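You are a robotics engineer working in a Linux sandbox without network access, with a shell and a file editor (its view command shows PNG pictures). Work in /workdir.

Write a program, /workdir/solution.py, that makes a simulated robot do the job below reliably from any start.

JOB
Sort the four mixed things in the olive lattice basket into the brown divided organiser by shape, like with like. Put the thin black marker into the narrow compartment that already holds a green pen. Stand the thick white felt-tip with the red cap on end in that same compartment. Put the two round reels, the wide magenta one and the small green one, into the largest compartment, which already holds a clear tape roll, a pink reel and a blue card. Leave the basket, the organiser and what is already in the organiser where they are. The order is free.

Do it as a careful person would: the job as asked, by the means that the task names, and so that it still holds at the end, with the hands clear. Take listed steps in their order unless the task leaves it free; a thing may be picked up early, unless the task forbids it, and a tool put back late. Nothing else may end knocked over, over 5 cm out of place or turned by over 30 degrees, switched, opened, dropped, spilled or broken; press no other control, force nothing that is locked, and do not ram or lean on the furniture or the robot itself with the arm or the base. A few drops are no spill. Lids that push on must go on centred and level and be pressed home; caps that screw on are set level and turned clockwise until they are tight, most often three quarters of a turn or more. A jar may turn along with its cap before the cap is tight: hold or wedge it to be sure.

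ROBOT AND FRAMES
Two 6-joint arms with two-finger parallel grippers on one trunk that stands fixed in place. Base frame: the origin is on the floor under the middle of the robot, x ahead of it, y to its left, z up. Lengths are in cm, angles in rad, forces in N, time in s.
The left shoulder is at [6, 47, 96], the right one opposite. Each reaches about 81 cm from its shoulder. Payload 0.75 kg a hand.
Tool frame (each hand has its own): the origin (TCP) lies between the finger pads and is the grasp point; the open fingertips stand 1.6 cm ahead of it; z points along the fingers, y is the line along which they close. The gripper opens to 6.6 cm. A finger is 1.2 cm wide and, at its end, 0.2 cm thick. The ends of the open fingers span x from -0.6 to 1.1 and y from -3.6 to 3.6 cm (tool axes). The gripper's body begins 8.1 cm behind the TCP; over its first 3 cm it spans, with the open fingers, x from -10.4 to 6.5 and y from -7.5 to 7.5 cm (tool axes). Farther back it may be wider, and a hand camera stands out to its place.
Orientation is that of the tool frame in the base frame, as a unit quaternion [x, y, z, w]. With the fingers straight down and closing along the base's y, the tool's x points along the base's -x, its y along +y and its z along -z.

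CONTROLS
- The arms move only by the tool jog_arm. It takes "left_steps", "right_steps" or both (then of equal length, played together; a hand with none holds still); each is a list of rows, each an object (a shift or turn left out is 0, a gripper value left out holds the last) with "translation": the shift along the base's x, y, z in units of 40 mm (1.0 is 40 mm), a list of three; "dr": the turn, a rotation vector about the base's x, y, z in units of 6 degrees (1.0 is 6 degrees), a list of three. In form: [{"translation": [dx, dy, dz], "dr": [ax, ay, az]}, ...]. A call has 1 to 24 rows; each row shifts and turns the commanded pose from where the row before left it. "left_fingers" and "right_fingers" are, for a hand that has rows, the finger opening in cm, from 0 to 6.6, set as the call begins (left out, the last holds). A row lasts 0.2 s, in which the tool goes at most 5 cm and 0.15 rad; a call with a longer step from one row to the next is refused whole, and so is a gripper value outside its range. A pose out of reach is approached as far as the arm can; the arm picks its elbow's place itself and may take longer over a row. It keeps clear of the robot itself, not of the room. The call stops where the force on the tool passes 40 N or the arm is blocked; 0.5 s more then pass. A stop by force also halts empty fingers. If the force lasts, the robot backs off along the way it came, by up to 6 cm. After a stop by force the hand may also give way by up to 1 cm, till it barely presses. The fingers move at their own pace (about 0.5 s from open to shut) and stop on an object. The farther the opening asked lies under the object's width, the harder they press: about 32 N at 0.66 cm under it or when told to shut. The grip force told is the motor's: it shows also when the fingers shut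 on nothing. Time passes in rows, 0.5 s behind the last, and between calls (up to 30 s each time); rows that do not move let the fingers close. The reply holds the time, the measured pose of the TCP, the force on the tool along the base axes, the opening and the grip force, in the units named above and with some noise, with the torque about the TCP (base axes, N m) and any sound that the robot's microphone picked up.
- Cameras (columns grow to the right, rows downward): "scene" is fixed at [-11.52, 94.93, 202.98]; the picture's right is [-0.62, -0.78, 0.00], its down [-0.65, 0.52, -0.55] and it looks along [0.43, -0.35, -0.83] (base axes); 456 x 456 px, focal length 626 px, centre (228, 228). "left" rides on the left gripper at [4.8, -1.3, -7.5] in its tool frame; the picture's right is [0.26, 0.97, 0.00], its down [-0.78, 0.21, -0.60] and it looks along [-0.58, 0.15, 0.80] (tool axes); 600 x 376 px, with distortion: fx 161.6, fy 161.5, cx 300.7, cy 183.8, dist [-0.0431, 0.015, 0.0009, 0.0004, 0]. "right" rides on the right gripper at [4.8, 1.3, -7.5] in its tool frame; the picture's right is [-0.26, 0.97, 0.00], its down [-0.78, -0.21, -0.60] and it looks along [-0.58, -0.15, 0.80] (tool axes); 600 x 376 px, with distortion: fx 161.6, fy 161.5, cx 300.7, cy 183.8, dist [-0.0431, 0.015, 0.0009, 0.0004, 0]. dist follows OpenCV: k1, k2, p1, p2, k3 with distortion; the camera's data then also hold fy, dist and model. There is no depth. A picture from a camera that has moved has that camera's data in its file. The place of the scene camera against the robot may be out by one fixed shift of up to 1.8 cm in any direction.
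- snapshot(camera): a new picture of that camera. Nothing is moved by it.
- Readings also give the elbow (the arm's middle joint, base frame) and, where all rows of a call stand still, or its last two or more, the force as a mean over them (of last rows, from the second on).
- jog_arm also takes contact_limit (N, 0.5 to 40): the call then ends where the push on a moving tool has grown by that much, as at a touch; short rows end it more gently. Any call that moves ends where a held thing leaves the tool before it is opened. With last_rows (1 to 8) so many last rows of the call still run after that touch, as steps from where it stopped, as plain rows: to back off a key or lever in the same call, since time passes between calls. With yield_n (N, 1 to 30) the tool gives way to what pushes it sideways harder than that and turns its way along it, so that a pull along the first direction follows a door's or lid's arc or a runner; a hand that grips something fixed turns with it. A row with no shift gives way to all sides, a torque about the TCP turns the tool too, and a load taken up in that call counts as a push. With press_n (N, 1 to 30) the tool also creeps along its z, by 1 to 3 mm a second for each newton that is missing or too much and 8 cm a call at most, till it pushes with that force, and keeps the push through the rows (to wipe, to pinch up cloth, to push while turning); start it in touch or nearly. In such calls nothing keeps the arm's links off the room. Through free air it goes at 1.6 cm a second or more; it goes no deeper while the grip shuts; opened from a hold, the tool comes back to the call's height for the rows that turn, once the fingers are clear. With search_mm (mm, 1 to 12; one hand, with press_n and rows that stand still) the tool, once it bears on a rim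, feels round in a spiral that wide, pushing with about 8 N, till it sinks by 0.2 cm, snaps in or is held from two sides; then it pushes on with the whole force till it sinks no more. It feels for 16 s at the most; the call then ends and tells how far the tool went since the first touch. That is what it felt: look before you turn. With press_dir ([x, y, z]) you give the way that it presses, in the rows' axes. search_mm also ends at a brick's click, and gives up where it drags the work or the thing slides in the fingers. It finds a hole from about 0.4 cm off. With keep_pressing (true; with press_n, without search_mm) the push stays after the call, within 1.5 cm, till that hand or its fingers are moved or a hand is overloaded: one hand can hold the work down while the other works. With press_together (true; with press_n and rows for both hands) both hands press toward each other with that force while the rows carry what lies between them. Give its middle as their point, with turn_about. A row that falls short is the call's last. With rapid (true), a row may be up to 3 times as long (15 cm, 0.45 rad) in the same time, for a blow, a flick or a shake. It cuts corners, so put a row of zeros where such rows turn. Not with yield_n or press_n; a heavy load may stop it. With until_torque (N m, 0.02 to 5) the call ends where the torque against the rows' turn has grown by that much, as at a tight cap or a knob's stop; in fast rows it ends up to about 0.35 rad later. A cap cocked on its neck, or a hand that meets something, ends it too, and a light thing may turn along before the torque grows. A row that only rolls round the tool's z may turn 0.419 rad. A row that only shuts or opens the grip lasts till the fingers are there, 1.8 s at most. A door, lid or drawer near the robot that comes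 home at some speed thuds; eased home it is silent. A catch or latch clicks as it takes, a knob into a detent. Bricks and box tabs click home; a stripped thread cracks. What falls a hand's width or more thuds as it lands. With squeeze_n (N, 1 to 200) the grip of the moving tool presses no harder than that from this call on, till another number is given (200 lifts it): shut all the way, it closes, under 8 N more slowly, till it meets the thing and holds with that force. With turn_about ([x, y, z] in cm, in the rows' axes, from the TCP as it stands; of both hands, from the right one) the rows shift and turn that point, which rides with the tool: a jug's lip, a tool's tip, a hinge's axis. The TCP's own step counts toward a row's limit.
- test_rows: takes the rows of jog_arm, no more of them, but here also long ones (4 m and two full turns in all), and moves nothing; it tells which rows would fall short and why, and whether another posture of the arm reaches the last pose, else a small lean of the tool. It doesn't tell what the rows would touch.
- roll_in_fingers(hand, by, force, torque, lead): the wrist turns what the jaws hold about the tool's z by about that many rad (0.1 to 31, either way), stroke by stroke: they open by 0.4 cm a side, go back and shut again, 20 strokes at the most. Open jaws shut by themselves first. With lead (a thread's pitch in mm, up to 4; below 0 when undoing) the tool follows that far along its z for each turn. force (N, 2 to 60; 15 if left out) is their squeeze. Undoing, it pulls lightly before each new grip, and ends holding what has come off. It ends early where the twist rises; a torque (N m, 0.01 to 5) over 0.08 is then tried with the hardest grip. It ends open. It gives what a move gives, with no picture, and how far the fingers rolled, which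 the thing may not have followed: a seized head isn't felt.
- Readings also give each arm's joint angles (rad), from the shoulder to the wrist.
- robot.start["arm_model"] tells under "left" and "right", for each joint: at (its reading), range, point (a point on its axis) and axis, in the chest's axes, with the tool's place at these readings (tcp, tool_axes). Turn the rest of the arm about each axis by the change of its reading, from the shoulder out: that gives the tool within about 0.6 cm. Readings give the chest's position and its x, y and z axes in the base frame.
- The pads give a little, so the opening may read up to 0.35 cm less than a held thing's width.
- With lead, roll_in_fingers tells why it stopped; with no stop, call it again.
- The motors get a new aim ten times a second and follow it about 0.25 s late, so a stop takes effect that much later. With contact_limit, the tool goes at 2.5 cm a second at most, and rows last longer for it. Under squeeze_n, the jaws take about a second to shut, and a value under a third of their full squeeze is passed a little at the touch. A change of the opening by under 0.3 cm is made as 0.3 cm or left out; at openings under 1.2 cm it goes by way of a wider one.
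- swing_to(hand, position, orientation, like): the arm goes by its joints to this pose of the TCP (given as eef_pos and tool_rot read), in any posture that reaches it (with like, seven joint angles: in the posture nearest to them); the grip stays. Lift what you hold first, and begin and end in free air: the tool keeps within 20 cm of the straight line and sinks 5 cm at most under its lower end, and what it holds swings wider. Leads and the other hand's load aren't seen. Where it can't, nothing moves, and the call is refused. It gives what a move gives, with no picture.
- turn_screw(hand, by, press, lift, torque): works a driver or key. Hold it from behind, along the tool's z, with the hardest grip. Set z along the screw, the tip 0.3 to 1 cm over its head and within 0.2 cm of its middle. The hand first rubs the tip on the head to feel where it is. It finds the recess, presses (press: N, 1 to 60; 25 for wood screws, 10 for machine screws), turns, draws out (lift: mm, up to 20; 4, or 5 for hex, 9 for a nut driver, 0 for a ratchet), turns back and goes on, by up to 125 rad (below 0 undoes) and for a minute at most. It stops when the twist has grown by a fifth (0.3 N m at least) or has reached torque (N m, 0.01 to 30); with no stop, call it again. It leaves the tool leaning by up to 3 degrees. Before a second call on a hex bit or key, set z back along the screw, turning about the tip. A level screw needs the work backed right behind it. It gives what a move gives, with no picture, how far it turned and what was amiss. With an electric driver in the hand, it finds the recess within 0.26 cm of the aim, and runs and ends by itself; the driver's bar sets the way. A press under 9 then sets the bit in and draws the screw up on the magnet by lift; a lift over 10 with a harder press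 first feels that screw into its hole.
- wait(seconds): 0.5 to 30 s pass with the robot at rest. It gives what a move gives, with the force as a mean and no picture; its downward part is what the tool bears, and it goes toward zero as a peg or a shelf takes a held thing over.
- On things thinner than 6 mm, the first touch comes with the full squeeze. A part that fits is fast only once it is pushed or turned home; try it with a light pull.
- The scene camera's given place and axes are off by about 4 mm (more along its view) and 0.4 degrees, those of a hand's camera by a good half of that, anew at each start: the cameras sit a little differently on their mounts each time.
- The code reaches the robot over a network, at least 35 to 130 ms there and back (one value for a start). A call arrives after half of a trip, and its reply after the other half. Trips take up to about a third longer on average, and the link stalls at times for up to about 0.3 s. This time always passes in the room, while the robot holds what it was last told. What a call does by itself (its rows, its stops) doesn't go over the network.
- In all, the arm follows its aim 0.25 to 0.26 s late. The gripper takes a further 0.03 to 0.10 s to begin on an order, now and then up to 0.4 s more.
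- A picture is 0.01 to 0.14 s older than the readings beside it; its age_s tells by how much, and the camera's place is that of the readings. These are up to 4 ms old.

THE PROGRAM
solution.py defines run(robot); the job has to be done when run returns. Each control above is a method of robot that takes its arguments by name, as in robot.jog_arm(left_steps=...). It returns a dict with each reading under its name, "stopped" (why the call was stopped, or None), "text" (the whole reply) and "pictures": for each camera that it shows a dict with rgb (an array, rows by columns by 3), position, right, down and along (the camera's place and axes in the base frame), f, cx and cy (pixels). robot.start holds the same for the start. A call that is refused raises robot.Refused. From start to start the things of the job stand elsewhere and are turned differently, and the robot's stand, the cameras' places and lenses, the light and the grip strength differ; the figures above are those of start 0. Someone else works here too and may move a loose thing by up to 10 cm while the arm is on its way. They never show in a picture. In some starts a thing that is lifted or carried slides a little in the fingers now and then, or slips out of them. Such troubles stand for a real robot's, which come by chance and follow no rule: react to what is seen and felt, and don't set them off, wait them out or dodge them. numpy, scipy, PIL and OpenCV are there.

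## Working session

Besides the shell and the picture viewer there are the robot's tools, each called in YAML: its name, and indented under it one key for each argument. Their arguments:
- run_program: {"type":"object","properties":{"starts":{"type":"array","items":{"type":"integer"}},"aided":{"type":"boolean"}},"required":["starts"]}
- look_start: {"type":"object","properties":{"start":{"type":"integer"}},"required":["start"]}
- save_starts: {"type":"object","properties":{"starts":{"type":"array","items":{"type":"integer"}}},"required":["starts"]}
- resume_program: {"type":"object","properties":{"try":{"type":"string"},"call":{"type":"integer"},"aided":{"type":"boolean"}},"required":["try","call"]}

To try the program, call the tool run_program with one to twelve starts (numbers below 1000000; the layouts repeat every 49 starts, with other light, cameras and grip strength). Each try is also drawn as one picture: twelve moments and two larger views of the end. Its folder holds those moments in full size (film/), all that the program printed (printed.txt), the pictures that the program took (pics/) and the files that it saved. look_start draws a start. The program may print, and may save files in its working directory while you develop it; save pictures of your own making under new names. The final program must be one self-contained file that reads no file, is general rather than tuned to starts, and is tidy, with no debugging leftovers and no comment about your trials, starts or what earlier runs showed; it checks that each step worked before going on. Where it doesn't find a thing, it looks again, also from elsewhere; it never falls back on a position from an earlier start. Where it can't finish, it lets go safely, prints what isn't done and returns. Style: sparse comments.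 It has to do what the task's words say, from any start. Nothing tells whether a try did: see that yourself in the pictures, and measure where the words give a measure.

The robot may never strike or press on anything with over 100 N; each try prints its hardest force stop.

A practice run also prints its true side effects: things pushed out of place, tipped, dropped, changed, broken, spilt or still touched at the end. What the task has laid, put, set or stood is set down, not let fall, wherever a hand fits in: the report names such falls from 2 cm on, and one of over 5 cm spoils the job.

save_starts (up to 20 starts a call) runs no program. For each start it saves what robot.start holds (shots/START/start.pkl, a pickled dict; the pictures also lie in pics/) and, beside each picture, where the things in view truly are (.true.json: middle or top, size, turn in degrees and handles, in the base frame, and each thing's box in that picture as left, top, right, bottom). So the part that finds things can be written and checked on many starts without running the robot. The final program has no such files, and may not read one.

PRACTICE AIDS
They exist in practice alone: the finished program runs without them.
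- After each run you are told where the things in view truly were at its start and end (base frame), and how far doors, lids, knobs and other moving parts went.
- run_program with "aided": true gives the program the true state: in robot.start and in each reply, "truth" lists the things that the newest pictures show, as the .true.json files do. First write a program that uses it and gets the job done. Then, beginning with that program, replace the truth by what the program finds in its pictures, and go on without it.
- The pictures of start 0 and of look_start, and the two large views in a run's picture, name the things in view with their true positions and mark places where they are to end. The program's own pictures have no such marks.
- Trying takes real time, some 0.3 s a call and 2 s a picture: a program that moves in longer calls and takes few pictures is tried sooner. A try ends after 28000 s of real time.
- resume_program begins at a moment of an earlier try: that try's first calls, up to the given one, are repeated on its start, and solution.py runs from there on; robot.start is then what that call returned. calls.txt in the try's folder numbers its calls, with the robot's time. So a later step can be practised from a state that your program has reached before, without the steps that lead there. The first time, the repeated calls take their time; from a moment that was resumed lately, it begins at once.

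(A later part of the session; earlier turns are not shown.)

run_program:
  starts: [69,72,77,57,52,70,74,82]
  aided: true

```text
start 69: the program ran to its end; ended at 785 s after 370 calls; force stops 0; side effects: none; picture: runs/019_start69/film.png
truly, at the start (base frame, cm): black marker middle [51.0, 15.0, 76.8], turned -90.0 degrees; organiser pen slot top [46.4, -8.0, 76.6], turned -120.0 degrees; marker pen middle [47.0, 15.0, 77.2], turned -90.0 degrees; magenta ribbon reel middle [41.7, 11.5, 77.1], turned -90.0 degrees; organiser big compartment top [41.0, -16.5, 76.6], turned -120.0 degrees; green thread reel middle [40.5, 17.0, 77.3], turned -90.0 degrees; pink ribbon middle [43.8, -11.0, 82.6], its own corners [[49.5, -9.9, 82.6], [49.4, -9.4, 82.6], [38.0, -12.1, 82.6], [38.1, -12.6, 82.6]], 100% lying open; narrow tape roll middle [39.3, -19.0, 80.6], turned -30.0 degrees; pink ribbon reel middle [39.3, -19.0, 80.2], turned -30.0 degrees; blue card sheet middle [46.5, -14.6, 80.9], its own corners [[46.8, -11.7, 76.6], [43.9, -15.9, 76.6], [46.1, -17.5, 85.2], [48.7, -13.2, 85.3]], 40% lying open; green pen middle [44.7, -7.8, 80.3], turned 147.0 degrees; long stick offcut middle [48.7, -18.1, 81.7], turned -123.0 degrees; long stick offcut middle [49.1, -17.5, 81.5], turned -123.0 degrees; craft stick middle [44.9, -24.2, 80.6], turned -123.0 degrees; craft stick middle [44.8, -24.5, 80.6], turned -123.0 degrees; craft stick middle [44.6, -24.7, 80.6], turned -123.0 degrees
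truly, at the end (base frame, cm): black marker middle [46.0, -6.3, 80.4], turned -49.0 degrees; organiser pen slot top [46.4, -7.9, 76.6], turned -120.0 degrees; marker pen middle [43.9, -5.3, 83.4], turned -32.0 degrees; magenta ribbon reel middle [41.1, -14.7, 77.4], turned 123.0 degrees; organiser big compartment top [41.0, -16.4, 76.6], turned -120.0 degrees; green thread reel middle [41.7, -15.0, 79.2], turned 120.0 degrees; pink ribbon middle [43.8, -10.9, 82.6], its own corners [[49.6, -9.9, 82.6], [49.4, -9.3, 82.6], [38.0, -12.0, 82.6], [38.1, -12.6, 82.6]], 100% lying open; narrow tape roll middle [39.3, -19.0, 80.6], turned -30.0 degrees; pink ribbon reel middle [39.3, -19.0, 80.2], turned -30.0 degrees; blue card sheet middle [46.5, -14.6, 80.9], its own corners [[46.8, -11.7, 76.6], [43.9, -15.8, 76.6], [46.2, -17.4, 85.2], [48.8, -13.2, 85.3]], 40% lying open; green pen middle [44.7, -7.8, 80.3], turned 147.0 degrees; long stick offcut middle [48.7, -18.1, 81.7], turned -123.0 degrees; long stick offcut middle [49.1, -17.4, 81.5], turned -123.0 degrees; craft stick middle [44.9, -24.2, 80.6], turned -123.0 degrees; brown desk organiser middle [45.2, -16.4, 79.3], turned -120.0 degrees; half stick middle [49.8, -18.3, 81.3], turned -123.0 degrees

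start 72: the program ran to its end; ended at 645 s after 345 calls; force stops 0; side effects: magenta ribbon reel was let fall 4 cm into its place; picture: runs/019_start72/film.png
truly, at the start (base frame, cm): black marker middle [60.8, 60.8, 76.8], turned -45.0 degrees; organiser pen slot top [66.5, 27.8, 76.6], turned -51.0 degrees; marker pen middle [58.0, 58.0, 77.2], turned -45.0 degrees; magenta ribbon reel middle [56.7, 51.8, 77.1], turned -45.0 degrees; organiser big compartment top [72.4, 19.6, 76.6], turned -51.0 degrees; green thread reel middle [52.0, 54.8, 77.3], turned -45.0 degrees; stick stand with bows middle [36.8, 91.9, 81.9], turned -45.0 degrees; pink-lined stick pot middle [45.3, 97.6, 80.6], turned -45.0 degrees; turf offcut middle [36.8, 110.1, 76.3], turned -45.0 degrees
truly, at the end (base frame, cm): black marker middle [66.4, 28.7, 80.5], turned 10.0 degrees; organiser pen slot top [66.4, 27.8, 76.6], turned -52.0 degrees; marker pen middle [62.8, 26.3, 83.3], turned -153.0 degrees; magenta ribbon reel middle [71.2, 20.0, 77.4], turned -157.0 degrees; organiser big compartment top [72.3, 19.6, 76.6], turned -52.0 degrees; green thread reel middle [73.3, 21.0, 79.2], turned 19.0 degrees; stick stand with bows middle [36.8, 91.9, 81.9], turned -45.0 degrees; pink-lined stick pot middle [45.3, 97.6, 80.6], turned -45.0 degrees; turf offcut middle [36.8, 110.1, 76.3], turned -45.0 degrees

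start 77: the program ran to its end; ended at 2657 s after 993 calls; force stops 6, the hardest at 41 N; side effects: marker on the floor; bow stand was pushed out of place; reel green was dropped, not set down; basket was to be left alone; green thread reel was let fall 7 cm into its place; picture: runs/019_start77/film.png
truly, at the start (base frame, cm): black marker middle [51.0, 15.0, 76.8], turned -90.0 degrees; organiser pen slot top [38.6, -2.8, 76.6], turned -86.0 degrees; marker pen middle [47.0, 15.0, 77.2], turned -90.0 degrees; magenta ribbon reel middle [41.7, 11.5, 77.1], turned -90.0 degrees; organiser big compartment top [38.9, -12.9, 76.6], turned -86.0 degrees; green thread reel middle [40.5, 17.0, 77.3], turned -90.0 degrees; pink ribbon middle [38.1, -6.8, 82.6], its own corners [[42.4, -2.7, 82.6], [41.9, -2.3, 82.6], [33.9, -10.9, 82.6], [34.3, -11.3, 82.6]], 100% lying open; green pen middle [37.1, -3.6, 80.3], turned -179.0 degrees; blue card sheet middle [42.4, -8.3, 80.9], its own corners [[41.1, -5.7, 76.6], [41.0, -10.7, 76.6], [43.7, -10.8, 85.2], [43.5, -5.8, 85.3]], 31% lying open; long stick offcut middle [46.2, -10.0, 81.7], turned -89.0 degrees; long stick offcut middle [46.2, -9.2, 81.5], turned -90.0 degrees; narrow tape roll middle [38.9, -15.9, 80.6], turned 4.0 degrees; stick stub middle [46.1, -3.8, 81.2], turned 94.0 degrees; pink ribbon reel middle [38.9, -15.9, 80.2], turned 4.0 degrees; stick stub middle [47.1, -3.7, 81.3], turned 91.0 degrees; half stick middle [47.2, -9.5, 81.3], turned -90.0 degrees
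truly, at the end (base frame, cm): black marker middle [37.9, -2.7, 80.3], turned -130.0 degrees; organiser pen slot top [38.6, -2.4, 76.6], turned -87.0 degrees; magenta ribbon reel middle [41.2, 5.5, 76.8], turned 70.0 degrees; organiser big compartment top [38.8, -12.5, 76.6], turned -87.0 degrees; green thread reel middle [50.8, 16.7, 77.3], turned 114.0 degrees; pink ribbon middle [38.1, -6.4, 82.6], its own corners [[42.4, -2.4, 82.6], [41.9, -2.0, 82.6], [33.8, -10.5, 82.6], [34.3, -10.9, 82.6]], 100% lying open; green pen middle [37.2, -3.4, 80.3], turned -177.0 degrees; blue card sheet middle [42.4, -8.0, 80.9], its own corners [[41.0, -5.4, 76.6], [40.9, -10.4, 76.6], [43.8, -10.5, 85.1], [43.7, -5.5, 85.2]], 42% lying open; narrow tape roll middle [38.8, -15.6, 80.6], turned 3.0 degrees; pink ribbon reel middle [38.8, -15.5, 80.2], turned 3.0 degrees; long stick offcut middle [46.1, -9.6, 81.7], turned -90.0 degrees; long stick offcut middle [46.1, -8.8, 81.5], turned -90.0 degrees; stick stub middle [46.1, -3.6, 81.2], turned 93.0 degrees; brown desk organiser middle [42.3, -10.2, 79.3], turned -87.0 degrees; stick stub middle [47.1, -3.5, 81.3], turned 90.0 degrees; half stick middle [47.1, -9.2, 81.2], turned -90.0 degrees
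Note: the arm was stopped (stopped in row 4 (left hand): the force on the tool passed its limit at 40 N (the readings are from after the stop) (hand on the other arm); the commanded pose is now the measured one).
Note: the basket seems to have been moved.
Note: there is no safe grip on the magenta reel.
Note: the arm was stopped (stopped in row 4 (left hand): the force on the tool passed its limit at 41 N (the readings are from after the stop); the commanded pose is now the measured one).
Note: the fingers did not get down round the magenta reel.
Note: the fingers did not get down round the green reel.
Note: the green reel seems to have been moved.
Note: the fingers did not get down round the green reel.
Note: the fingers did not get down round the green reel.
Note: the white felt-tip seems to have been moved.
Note: the arm was stopped (stopped in row 7 (left hand): the force on the tool passed its limit at 40 N (the readings are from after the stop) (hand on the other arm); the commanded pose is now the measured one).
Note: the arm was stopped (stopped in row 7 (left hand): the force on the tool passed its limit at 40 N (the readings are from after the stop) (hand on the other arm); the commanded pose is now the measured one).
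Note: the arm was stopped (stopped in row 7 (left hand): the force on the tool passed its limit at 40 N (the readings are from after the stop) (hand on the other arm); the commanded pose is now the measured one).
Note: the arm was stopped (stopped in row 10 (left hand): the force on the tool passed its limit at 40 N (the readings are from after the stop) (hand on the other arm); the commanded pose is now the measured one).
Note: the fingers did not get down round the magenta reel.
Note: the fingers did not get down round the magenta reel.
Note: the fingers did not get down round the magenta reel.
Note: the fingers did not get down round the green reel.
Note: the fingers did not get down round the green reel.
Note: the fingers did not get down round the green reel.
Note: the white felt-tip is not to be found.
Note: the white felt-tip is not to be found.
Note: the white felt-tip is not to be found.
Note: the white felt-tip seems to have been moved.
Not done: the magenta reel is not in its place.
Not done: the green reel is not in its place.
Not done: the white felt-tip is not in its place.

start 57: the program ran to its end; ended at 447 s after 247 calls; force stops 0; side effects: none; picture: runs/019_start57/film.png
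truly, at the start (base frame, cm): black marker middle [46.0, 15.0, 76.8], turned -90.0 degrees; organiser pen slot top [40.5, -5.0, 76.6], turned -70.0 degrees; marker pen middle [42.0, 15.0, 77.2], turned -90.0 degrees; magenta ribbon reel middle [36.7, 11.5, 77.1], turned -90.0 degrees; organiser big compartment top [43.5, -14.7, 76.6], turned -70.0 degrees; green thread reel middle [35.5, 17.0, 77.3], turned -90.0 degrees; pink ribbon middle [41.1, -9.0, 82.6], its own corners [[44.0, -3.9, 82.6], [43.5, -3.7, 82.6], [38.1, -14.1, 82.6], [38.7, -14.4, 82.6]], 100% lying open; olive lattice basket middle [40.0, 15.0, 78.3], turned -90.0 degrees; green pen middle [39.3, -6.3, 80.3], turned -163.0 degrees; narrow tape roll middle [44.3, -17.6, 80.6], turned 20.0 degrees; blue card sheet middle [45.6, -9.3, 80.9], its own corners [[43.6, -7.2, 76.6], [44.9, -12.1, 76.6], [47.5, -11.4, 85.2], [46.0, -6.7, 85.3]], 40% lying open; pink ribbon reel middle [44.3, -17.6, 80.2], turned 20.0 degrees; long stick offcut middle [49.7, -9.9, 81.7], turned -74.0 degrees; long stick offcut middle [49.5, -9.2, 81.5], turned -74.0 degrees; stick stub middle [47.9, -4.0, 81.2], turned 110.0 degrees; brown desk organiser middle [46.2, -11.5, 79.3], turned -70.0 degrees
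truly, at the end (base frame, cm): black marker middle [39.7, -5.5, 80.3], turned 74.0 degrees; organiser pen slot top [40.5, -5.1, 76.6], turned -70.0 degrees; marker pen middle [36.7, -5.3, 83.3], turned -166.0 degrees; magenta ribbon reel middle [42.0, -12.2, 77.4], turned 159.0 degrees; organiser big compartment top [43.5, -14.7, 76.6], turned -70.0 degrees; green thread reel middle [42.2, -12.4, 79.2], turned 141.0 degrees; pink ribbon middle [41.1, -9.0, 82.6], its own corners [[44.0, -4.0, 82.6], [43.5, -3.7, 82.6], [38.1, -14.1, 82.6], [38.7, -14.4, 82.6]], 100% lying open; olive lattice basket middle [38.7, 14.7, 78.3], turned -89.0 degrees; green pen middle [39.4, -6.4, 80.3], turned -163.0 degrees; narrow tape roll middle [44.3, -17.6, 80.6], turned 20.0 degrees; pink ribbon reel middle [44.3, -17.6, 80.2], turned 20.0 degrees; blue card sheet middle [45.6, -9.3, 80.9], its own corners [[43.6, -7.2, 76.6], [44.9, -12.1, 76.6], [47.5, -11.4, 85.2], [46.0, -6.7, 85.3]], 40% lying open; long stick offcut middle [49.7, -9.9, 81.7], turned -74.0 degrees; long stick offcut middle [49.5, -9.2, 81.5], turned -74.0 degrees; brown desk organiser middle [46.2, -11.5, 79.3], turned -70.0 degrees; stick stub middle [47.9, -4.0, 81.2], turned 110.0 degrees

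start 52: the program ran to its end; ended at 1393 s after 642 calls; force stops 0; side effects: none; picture: runs/019_start52/film.png
truly, at the start (base frame, cm): black marker middle [46.0, 10.0, 76.8], turned -90.0 degrees; marker pen middle [42.0, 10.0, 77.2], turned -90.0 degrees; magenta ribbon reel middle [36.7, 6.5, 77.1], turned -90.0 degrees; organiser big compartment top [29.7, -16.5, 76.6], turned 173.0 degrees; green thread reel middle [35.5, 12.0, 77.3], turned -90.0 degrees; olive lattice basket middle [40.0, 10.0, 78.3], turned -90.0 degrees; narrow tape roll middle [26.7, -15.9, 80.6], turned -97.0 degrees; pink ribbon middle [35.8, -16.8, 82.6], its own corners [[39.1, -21.8, 82.6], [39.5, -21.4, 82.6], [32.6, -11.9, 82.6], [32.1, -12.3, 82.6]], 100% lying open; pink ribbon reel middle [26.7, -15.9, 80.2], turned -97.0 degrees; blue card sheet middle [33.5, -20.8, 80.9], its own corners [[36.3, -19.9, 76.6], [31.4, -18.8, 76.6], [30.8, -21.7, 85.1], [35.7, -22.4, 85.2]], 42% lying open; long stick offcut middle [31.2, -24.2, 81.7], turned 170.0 degrees; craft stick middle [24.1, -23.1, 80.6], turned 170.0 degrees; craft stick middle [23.2, -23.0, 80.6], turned 170.0 degrees; long stick offcut middle [32.0, -24.3, 81.5], turned 170.0 degrees; craft stick middle [23.5, -24.2, 80.6], turned 170.0 degrees; craft stick middle [23.2, -24.2, 80.6], turned 170.0 degrees
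truly, at the end (base frame, cm): black marker middle [40.1, -16.9, 80.1], turned 111.0 degrees; marker pen middle [41.0, -14.5, 83.3], turned -112.0 degrees; magenta ribbon reel middle [33.1, -16.1, 77.4], turned 47.0 degrees; organiser big compartment top [29.7, -16.5, 76.6], turned 173.0 degrees; green thread reel middle [32.8, -16.2, 79.2], turned 53.0 degrees; narrow tape roll middle [26.7, -15.9, 80.6], turned -97.0 degrees; pink ribbon middle [35.8, -16.8, 82.6], its own corners [[39.1, -21.8, 82.6], [39.5, -21.4, 82.6], [32.6, -11.9, 82.6], [32.1, -12.3, 82.6]], 100% lying open; pink ribbon reel middle [26.7, -15.9, 80.2], turned -97.0 degrees; olive lattice basket middle [41.6, 10.7, 78.3], turned -95.0 degrees; blue card sheet middle [33.5, -20.8, 80.9], its own corners [[36.3, -19.9, 76.6], [31.4, -18.8, 76.6], [30.8, -21.7, 85.1], [35.7, -22.4, 85.2]], 42% lying open; long stick offcut middle [31.2, -24.2, 81.7], turned 170.0 degrees; craft stick middle [24.1, -23.1, 80.6], turned 170.0 degrees; craft stick middle [23.8, -23.1, 80.6], turned 170.0 degrees; craft stick middle [23.5, -23.0, 80.6], turned 170.0 degrees; craft stick middle [23.2, -23.0, 80.6], turned 170.0 degrees; long stick offcut middle [32.0, -24.3, 81.5], turned 170.0 degrees
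Note: the black marker seems to have been moved.
Note: the white felt-tip is not to be found.
Note: the white felt-tip seems to have been moved.
Note: the white felt-tip is not to be found.
Note: the white felt-tip is not to be found.
Not done: the white felt-tip is not in its place.

start 70: the program ran to its end; ended at 424 s after 249 calls; force stops 0; side effects: none; picture: runs/019_start70/film.png
truly, at the start (base frame, cm): black marker middle [60.8, -60.8, 76.8], turned -135.0 degrees; marker pen middle [58.0, -58.0, 77.2], turned -135.0 degrees; magenta ribbon reel middle [51.8, -56.7, 77.1], turned -135.0 degrees; organiser big compartment top [37.2, -73.6, 76.6], turned -176.0 degrees; green thread reel middle [54.8, -52.0, 77.3], turned -135.0 degrees; pink ribbon middle [43.2, -72.8, 82.6], its own corners [[47.4, -77.0, 82.6], [47.8, -76.5, 82.6], [39.1, -68.6, 82.6], [38.7, -69.0, 82.6]], 100% lying open; olive lattice basket middle [56.6, -56.5, 78.3], turned -135.0 degrees; green pen middle [46.4, -71.7, 80.3], turned 91.0 degrees; narrow tape roll middle [34.1, -73.6, 80.6], turned -86.0 degrees; pink ribbon reel middle [34.1, -73.6, 80.2], turned -86.0 degrees; blue card sheet middle [41.8, -77.1, 80.9], its own corners [[44.3, -75.7, 76.6], [39.3, -75.6, 76.6], [39.2, -78.4, 85.2], [44.2, -78.1, 85.3]], 41% lying open; brown desk organiser middle [39.5, -77.0, 79.3], turned -176.0 degrees; long stick offcut middle [40.1, -80.8, 81.7], turned -179.0 degrees; long stick offcut middle [40.9, -80.8, 81.5], turned -179.0 degrees; half stick middle [40.6, -81.8, 81.3], turned -179.0 degrees; craft stick middle [33.0, -81.2, 80.6], turned -179.0 degrees
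truly, at the end (base frame, cm): black marker middle [48.1, -72.3, 80.2], turned 71.0 degrees; marker pen middle [47.7, -69.7, 83.4], turned 85.0 degrees; magenta ribbon reel middle [39.8, -72.5, 77.4], turned 31.0 degrees; organiser big compartment top [37.2, -73.6, 76.6], turned -176.0 degrees; green thread reel middle [39.7, -72.8, 79.2], turned -116.0 degrees; pink ribbon middle [43.2, -72.8, 82.6], its own corners [[47.4, -77.0, 82.6], [47.8, -76.5, 82.6], [39.1, -68.6, 82.6], [38.7, -69.0, 82.6]], 100% lying open; green pen middle [46.4, -71.7, 80.3], turned 91.0 degrees; narrow tape roll middle [34.1, -73.6, 80.6], turned -85.0 degrees; pink ribbon reel middle [32.4, -73.7, 80.1], turned -86.0 degrees; olive lattice basket middle [59.4, -57.5, 78.3], turned -139.0 degrees; blue card sheet middle [41.8, -77.1, 80.9], its own corners [[44.3, -75.7, 76.6], [39.3, -75.7, 76.6], [39.2, -78.3, 85.2], [44.2, -78.1, 85.3]], 40% lying open; brown desk organiser middle [39.5, -77.0, 79.3], turned -176.0 degrees; long stick offcut middle [40.1, -80.8, 81.7], turned -179.0 degrees; long stick offcut middle [40.9, -80.8, 81.5], turned -179.0 degrees; half stick middle [40.6, -81.8, 81.3], turned -179.0 degrees; craft stick middle [33.0, -81.2, 80.6], turned -179.0 degrees

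start 74: the program ran to its end; ended at 1050 s after 538 calls; force stops 1, the hardest at 40 N; side effects: basket was pushed out of place; stick was pushed out of place; stick was pushed out of place; organiser was pushed out of place; ribbon pink was pushed out of place; basket was to be left alone; picture: runs/019_start74/film.png
truly, at the start (base frame, cm): black marker middle [51.0, 10.0, 76.8], turned -90.0 degrees; marker pen middle [47.0, 10.0, 77.2], turned -90.0 degrees; magenta ribbon reel middle [41.7, 6.5, 77.1], turned -90.0 degrees; organiser big compartment top [37.2, -13.6, 76.6], turned -178.0 degrees; green thread reel middle [40.5, 12.0, 77.3], turned -90.0 degrees; narrow tape roll middle [34.2, -13.6, 80.6], turned -88.0 degrees; pink ribbon reel middle [34.2, -13.6, 80.2], turned -88.0 degrees; craft stick middle [31.9, -21.1, 80.6], turned 179.0 degrees; craft stick middle [32.2, -21.1, 80.6], turned 179.0 degrees; craft stick middle [32.5, -21.1, 80.6], turned 179.0 degrees; craft stick middle [32.8, -21.1, 80.6], turned 179.0 degrees; pink ribbon middle [43.3, -13.1, 82.6], its own corners [[47.3, -17.4, 82.6], [47.7, -17.0, 82.6], [39.4, -8.7, 82.6], [38.9, -9.1, 82.6]], 100% lying open; craft stick middle [31.8, -22.2, 80.6], turned 178.0 degrees; craft stick middle [32.0, -22.2, 80.6], turned 179.0 degrees; craft stick middle [32.3, -22.3, 80.6], turned 179.0 degrees; craft stick middle [32.6, -22.3, 80.6], turned 179.0 degrees
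truly, at the end (base frame, cm): black marker middle [36.6, -8.0, 79.5], turned -77.0 degrees; organiser pen slot top [37.5, -6.8, 76.6], turned -169.0 degrees; marker pen middle [37.5, -5.4, 81.3], turned -75.0 degrees; magenta ribbon reel middle [28.2, -7.4, 77.4], turned -132.0 degrees; organiser big compartment top [27.5, -8.3, 76.6], turned -169.0 degrees; green thread reel middle [28.6, -7.6, 79.2], turned 45.0 degrees; pink ribbon middle [32.9, -6.6, 82.6], its own corners [[37.6, -10.1, 82.6], [38.0, -9.6, 82.6], [28.1, -3.2, 82.6], [27.8, -3.7, 82.6]], 100% lying open; narrow tape roll middle [24.3, -8.8, 80.6], turned -78.0 degrees; pink ribbon reel middle [24.4, -8.8, 80.2], turned -78.0 degrees; long stick offcut middle [32.3, -15.2, 81.4], turned -170.0 degrees; blue card sheet middle [32.4, -11.1, 80.8], its own corners [[34.6, -9.1, 76.6], [29.6, -10.0, 76.6], [30.2, -13.2, 85.0], [35.1, -12.2, 85.1]], 47% lying open; half stick middle [31.4, -17.2, 81.5], turned -171.0 degrees; long stick offcut middle [33.1, -15.0, 81.3], turned -170.0 degrees; craft stick middle [24.2, -16.5, 80.5], turned -170.0 degrees; craft stick middle [23.7, -16.6, 80.5], turned -170.0 degrees; craft stick middle [23.4, -16.7, 80.5], turned -170.0 degrees
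truly, parts that move: bead box lid turns from 0 (shut) to 150 (open) degrees: -0 at the start, -0 to -0 on the way, -0 at the end
Note: the green reel seems to have been moved.
Note: the black marker slipped out.
Note: the fingers missed the black marker.
Note: the arm was stopped (stopped in row 22 (right hand): the force on the tool passed its limit at 40 N (the readings are from after the stop); the commanded pose is now the measured one).
Note: the black marker seems to have been moved.
Note: the fingers missed the black marker.
Note: the fingers missed the black marker.
Note: the fingers missed the black marker.
Note: the fingers missed the black marker.
Not done: the black marker is not in its place.

start 82: the program ran to its end; ended at 2344 s after 983 calls; force stops 10, the hardest at 40 N; side effects: basket was pushed out of place; reel green was dropped, not set down; basket was to be left alone; green thread reel was let fall 10 cm into its place; picture: runs/019_start82/film.png
truly, at the start (base frame, cm): black marker middle [46.0, 15.0, 76.8], turned -90.0 degrees; marker pen middle [42.0, 15.0, 77.2], turned -90.0 degrees; magenta ribbon reel middle [36.7, 11.5, 77.1], turned -90.0 degrees; organiser big compartment top [33.6, -5.4, 76.6], turned -179.0 degrees; green thread reel middle [35.5, 17.0, 77.3], turned -90.0 degrees; pink ribbon middle [39.7, -5.0, 82.6], its own corners [[43.6, -9.4, 82.6], [44.0, -9.0, 82.6], [35.9, -0.5, 82.6], [35.4, -0.9, 82.6]], 100% lying open; long stick offcut middle [36.1, -12.8, 81.7], turned 177.0 degrees; long stick offcut middle [36.9, -12.9, 81.5], turned 177.0 degrees; blue card sheet middle [38.0, -9.2, 80.9], its own corners [[40.6, -7.9, 76.6], [35.6, -7.5, 76.6], [35.4, -10.4,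 85.1], [40.4, -10.5, 85.2]], 38% lying open; narrow tape roll middle [30.6, -5.2, 80.6], turned -89.0 degrees; half stick middle [36.5, -13.8, 81.3], turned 177.0 degrees; half stick middle [36.0, -14.8, 81.4], turned 177.0 degrees; half stick middle [36.5, -14.8, 81.3], turned 177.0 degrees; pink ribbon reel middle [30.6, -5.2, 80.2], turned -89.0 degrees; half stick middle [37.3, -13.9, 81.0], turned 177.0 degrees; half stick middle [35.8, -15.7, 81.5], turned 177.0 degrees
truly, at the end (base frame, cm): black marker middle [46.6, 6.7, 76.8], turned -59.0 degrees; organiser pen slot top [43.6, -5.4, 76.6], turned 160.0 degrees; marker pen middle [41.1, 12.4, 77.2], turned 8.0 degrees; magenta ribbon reel middle [30.7, 9.3, 76.8], turned -90.0 degrees; organiser big compartment top [34.3, -1.6, 76.6], turned 160.0 degrees; green thread reel middle [39.6, -1.1, 78.3], turned -71.0 degrees; cardboard offcut middle [37.3, -14.2, 81.9], turned -113.0 degrees; stick stub middle [39.9, -12.7, 81.4], turned -23.0 degrees; stick stub middle [39.4, -12.5, 81.2], turned -23.0 degrees; stick stub middle [38.9, -13.3, 81.1], turned -23.0 degrees; stick stub middle [38.4, -13.3, 81.0], turned -41.0 degrees; stick stub middle [39.6, -11.7, 81.2], turned -23.0 degrees; long stick offcut middle [35.4, -9.9, 81.4], turned 157.0 degrees; long stick offcut middle [34.7, -9.6, 81.5], turned 157.0 degrees; half stick middle [33.6, -12.2, 81.2], turned 158.0 degrees; stick stub middle [34.8, -11.9, 80.9], turned 159.0 degrees
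truly, parts that move: bead box lid turns from 0 (shut) to 150 (open) degrees: -0 at the start, -0 to -0 on the way, -0 at the end
tool passed its limit at 40 N (the readings are from after the stop) (hand on the other arm); the commanded pose is now the measured one).
Note: the fingers did not get down round the green reel.
Note: the fingers did not get down round the green reel.
Note: the fingers did not get down round the green reel.
Note: the white felt-tip seems to have been moved.
Note: the fingers did not get down round the white felt-tip.
Note: the fingers did not get down round the white felt-tip.
Note: the fingers did not get down round the white felt-tip.
Note: the fingers did not get down round the white felt-tip.
Note: the fingers did not get down round the white felt-tip.
Note: the basket seems to have been moved.
Note: the fingers did not get down round the black marker.
Note: the fingers did not get down round the black marker.
Note: the fingers did not get down round the black marker.
Note: the fingers did not get down round the black marker.
Note: the fingers did not get down round the black marker.
Note: the arm was stopped (stopped in row 20 (left hand): the force on the tool passed its limit at 40 N (the readings are from after the stop) (hand on the other arm); the commanded pose is now the measured one).
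Note: the magenta reel seems to have been moved.
Note: the arm was stopped (stopped in row 15 (left hand): the force on the tool passed its limit at 40 N (the readings are from after the stop) (hand on the other arm); the commanded pose is now the measured one).
Note: the fingers missed the magenta reel.
Note: the arm was stopped (stopped in row 7 (left hand): the force on the tool passed its limit at 40 N (the readings are from after the stop) (hand on the other arm); the commanded pose is now the measured one).
Note: the arm was stopped (stopped in row 3 (left hand): the force on the tool passed its limit at 40 N (the readings are from after the stop) (hand on the other arm); the commanded pose is now the measured one).
Note: the green reel slipped out.
Note: the green reel seems to have been moved.
Note: the way to the green reel is not free.
Note: the white felt-tip seems to have been moved.
Note: the fingers did not get down round the white felt-tip.
Note: the fingers did not get down round the white felt-tip.
Note: the fingers did not get down round the black marker.
Not done: the magenta reel is not in its place.
Not done: the green reel is not in its place.
Not done: the white felt-tip is not in its place.
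Not done: the black marker is not in its place.
```

```bash
cd /workdir
n=$(grep -n STOPPED runs/019_start77/debug.txt | head -1 | cut -d: -f1); grep -E "TRAVEL|GRIP|LAYBY|TAKEN|LET GO|PLAN|MOVED|STOPPED" runs/019_start77/debug.txt | head -24 | cut -c1-200; echo; grep -E "TRAVEL|GRIP|LAYBY|TAKEN|LET GO|PLAN|MOVED|STOPPED" runs/019_start82/debug.txt | head -24 | cut -c1-200
```

```text
   11 c3 TRAVEL right [ 39.31 -13.06  95.  ] z [ 0.  0. -1.] q [ 0.79  0.45  1.32 -0.    1.38 -0.  ] left [-0.15  0.16  0.38]
   18 c7 TRAVEL left [44.92 14.74 95.  ] z [ 0. -0. -1.] q [-0.69  0.55  1.14 -0.    1.45  0.  ] left [-0.03  0.01 -0.03]
   20 c9 TRAVEL left [44.91 14.72 95.  ] z [ 0. -0. -1.] q [-0.69  0.55  1.13  0.    1.42  0.01] left [-0.07  0.04 -0.05]
   20 c10 GRIP magenta reel 8.9 left [40.22 12.63 78.7 ] z [ 0.18  0.17 -0.97] 3.05 7.0s
   20 c10 GRIP magenta reel 1.2 left [39.61 11.57 78.7 ] z [-0.06 -0.24 -0.97] 3.05 0.5s
   20 c10 LAYBY 50.0 None 1.4s
   35 c11 TRAVEL left [40.22 12.63 85.7 ] z [ 0.18  0.17 -0.97] q [-0.9   0.58  1.42  0.28  1.14 -1.79] left [ 0.06  0.21 -0.02]
   49 c22 TAKEN magenta reel
   49 c22 PLAN cost 6.4 tilt 34 z [ 0.4   0.4  -0.83] [[-1.9, 0.8, 12.3], [-1.9, 0.8, 10.0], [-1.7, 0.8, 8.2], [-1.3, 0.2, 5.1]]
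   53 c23 TRAVEL left [40.21 -9.07 90.34] z [ 0.43 -0.37 -0.83] q [-1.01  0.61  1.25  0.28  0.99 -1.14] left [  0.17 -11.4    0.83]
   72 c29 PLAN cost 7.6 tilt 34 z [ 0.4   0.4  -0.83] [[-1.6, 0.5, 12.3], [-1.6, 0.5, 10.0], [-1.6, 0.6, 8.2], [-1.4, 0.0, 5.1]]
   80 c31 TRAVEL left [ 39.72 -11.36  91.37] z [ 0.43 -0.37 -0.83] q [-1.11  0.57  1.46  0.93  0.75 -0.6 ] left [ -2.23 -12.74   0.14]
   88 c34 STOPPED stopped in row 4 (left hand): the force on the tool passed its limit at 40 N (the readings are from after the stop) (hand on the other arm); the commanded pose is now the measured on
   88 c34 LAYBY 50.0 None 1.2s
   97 c36 TRAVEL left [43.48 16.83 83.61] z [ 0.09  0.08 -0.99] q [-0.72  0.56  1.43  0.09  1.05  2.13] left [-1.11  1.03 -2.68]
  112 c47    MOVED olive lattice basket [-0.4  0.8  0. ]
  112 c47 LET GO [-29.96   6.62   4.26] ['0.58/0.42']
  119 c50 TRAVEL left [43.22 19.14 95.  ] z [ 0. -0. -1.] q [-0.67  0.41  1.43  0.05  1.27 -0.02] left [0.14 0.04 1.6 ]
  121 c52 GRIP magenta reel 8.8 left [43.04 16.85 78.6 ] z [-0. -0. -1.] 3.05 4.8s
  121 c52 GRIP magenta reel 1.2 left [43.84 16.97 78.71] z [ 0.24  0.06 -0.97] 3.05 0.5s
  121 c52 LAYBY 50.0 None 1.2s
  131 c53 TRAVEL left [43.04 16.85 85.6 ] z [-0. -0. -1.] q [-0.71  0.55  1.51  0.03  1.06 -0.42] left [0.78 0.28 1.49]
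  150 c68 TAKEN magenta reel
  150 c68 PLAN cost 7.6 tilt 34 z [ 0.56 -0.   -0.83] [[-1.3, 0.3, 12.1], [-1.3, 0.3, 9.9], [-1.4, 0.5, 8.1], [-1.7, -0.1, 4.9]]

   11 c3 TRAVEL right [32.87 -5.41 95.  ] z [ 0.  0. -1.] q [1.   0.51 1.21 0.   1.42 0.  ] left [ 0.15 -0.1   0.14]
   18 c7 TRAVEL left [39.15 15.45 95.  ] z [ 0. -0. -1.] q [-0.76  0.38  1.42 -0.    1.34  0.01] left [-0.08 -0.02  0.16]
   20 c9 TRAVEL left [39.07 15.14 95.  ] z [ 0. -0. -1.] q [-0.77  0.38  1.41 -0.05  1.33 -0.  ] left [0.1  0.   0.11]
   20 c10 GRIP magenta reel 5.4 left [34.68 12.89 78.71] z [-0.17 -0.18 -0.97] 3.05 11.4s
   37 c11 TRAVEL left [34.68 12.89 85.71] z [-0.17 -0.18 -0.97] q [-0.75  0.45  1.64 -0.36  1.05  1.73] left [-0.11  0.01 -0.06]
   52 c23    MOVED olive lattice basket [-0.5 -1.   0. ]
   52 c23 TAKEN magenta reel
   52 c23 PLAN cost 4.4 tilt 23 z [-0.28  0.28 -0.92] [[-2.0, 0.6, 11.3], [-1.9, 0.6, 9.1], [-1.4, 0.3, 7.3], [-1.9, -0.4, 3.2]]
   58 c24 STOPPED stopped in row 18 (left hand): the force on the tool passed its limit at 40 N (the readings are from after the stop) (hand on the other arm); the commanded pose is now the measured o
   60 c25 LAYBY 4.6 [29.21  5.71 78.61] 17.6s
   81 c26 TRAVEL left [29.21  5.71 82.61] z [-0.11 -0.22 -0.97] q [-0.94  0.48  1.66 -0.39  0.84  1.22] left [ 0.    0.19 -1.4 ]
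   92 c36    MOVED olive lattice basket [1.  0.2 0. ]
   92 c36 LET GO [  3.38 -10.47   2.47] ['0.25/0.19']
   99 c39 TRAVEL left [31.09  4.69 95.  ] z [ 0. -0. -1.] q [-1.04  0.53  1.24 -0.09  1.38  0.04] left [1.41 0.5  2.27]
  101 c41 GRIP magenta reel 5.0 right [28.81  4.78 78.29] z [ 0. -0. -1.] 3.05 16.3s
  126 c43 TRAVEL right [28.81  4.78 85.29] z [ 0. -0. -1.] q [ 1.11  0.83  0.98 -0.06  1.32 -0.69] left [-2.01  1.64  0.3 ]
  135 c50    MOVED organiser big compartment [ 0.2 -0.7  0. ]
  135 c50    MOVED green pen [ 0.2 -0.4  0. ]
  135 c50    MOVED pink ribbon [ 0.2 -0.4  0. ]
  135 c50    MOVED blue card sheet [ 0.4 -0.5 -0.1]
  135 c50    MOVED narrow tape roll [ 0.2 -0.8  0. ]
  157 c60 TRAVEL left [30.67  4.9  95.  ] z [ 0. -0. -1.] q [-0.97  0.41  1.25 -0.1   1.36 -0.05] left [-2.   -0.87 -3.32]
  157 c61    MOVED organiser big compartment [ 0.1 -0.5  0. ]
  157 c61    MOVED pink ribbon [ 0.1 -0.4  0. ]
```

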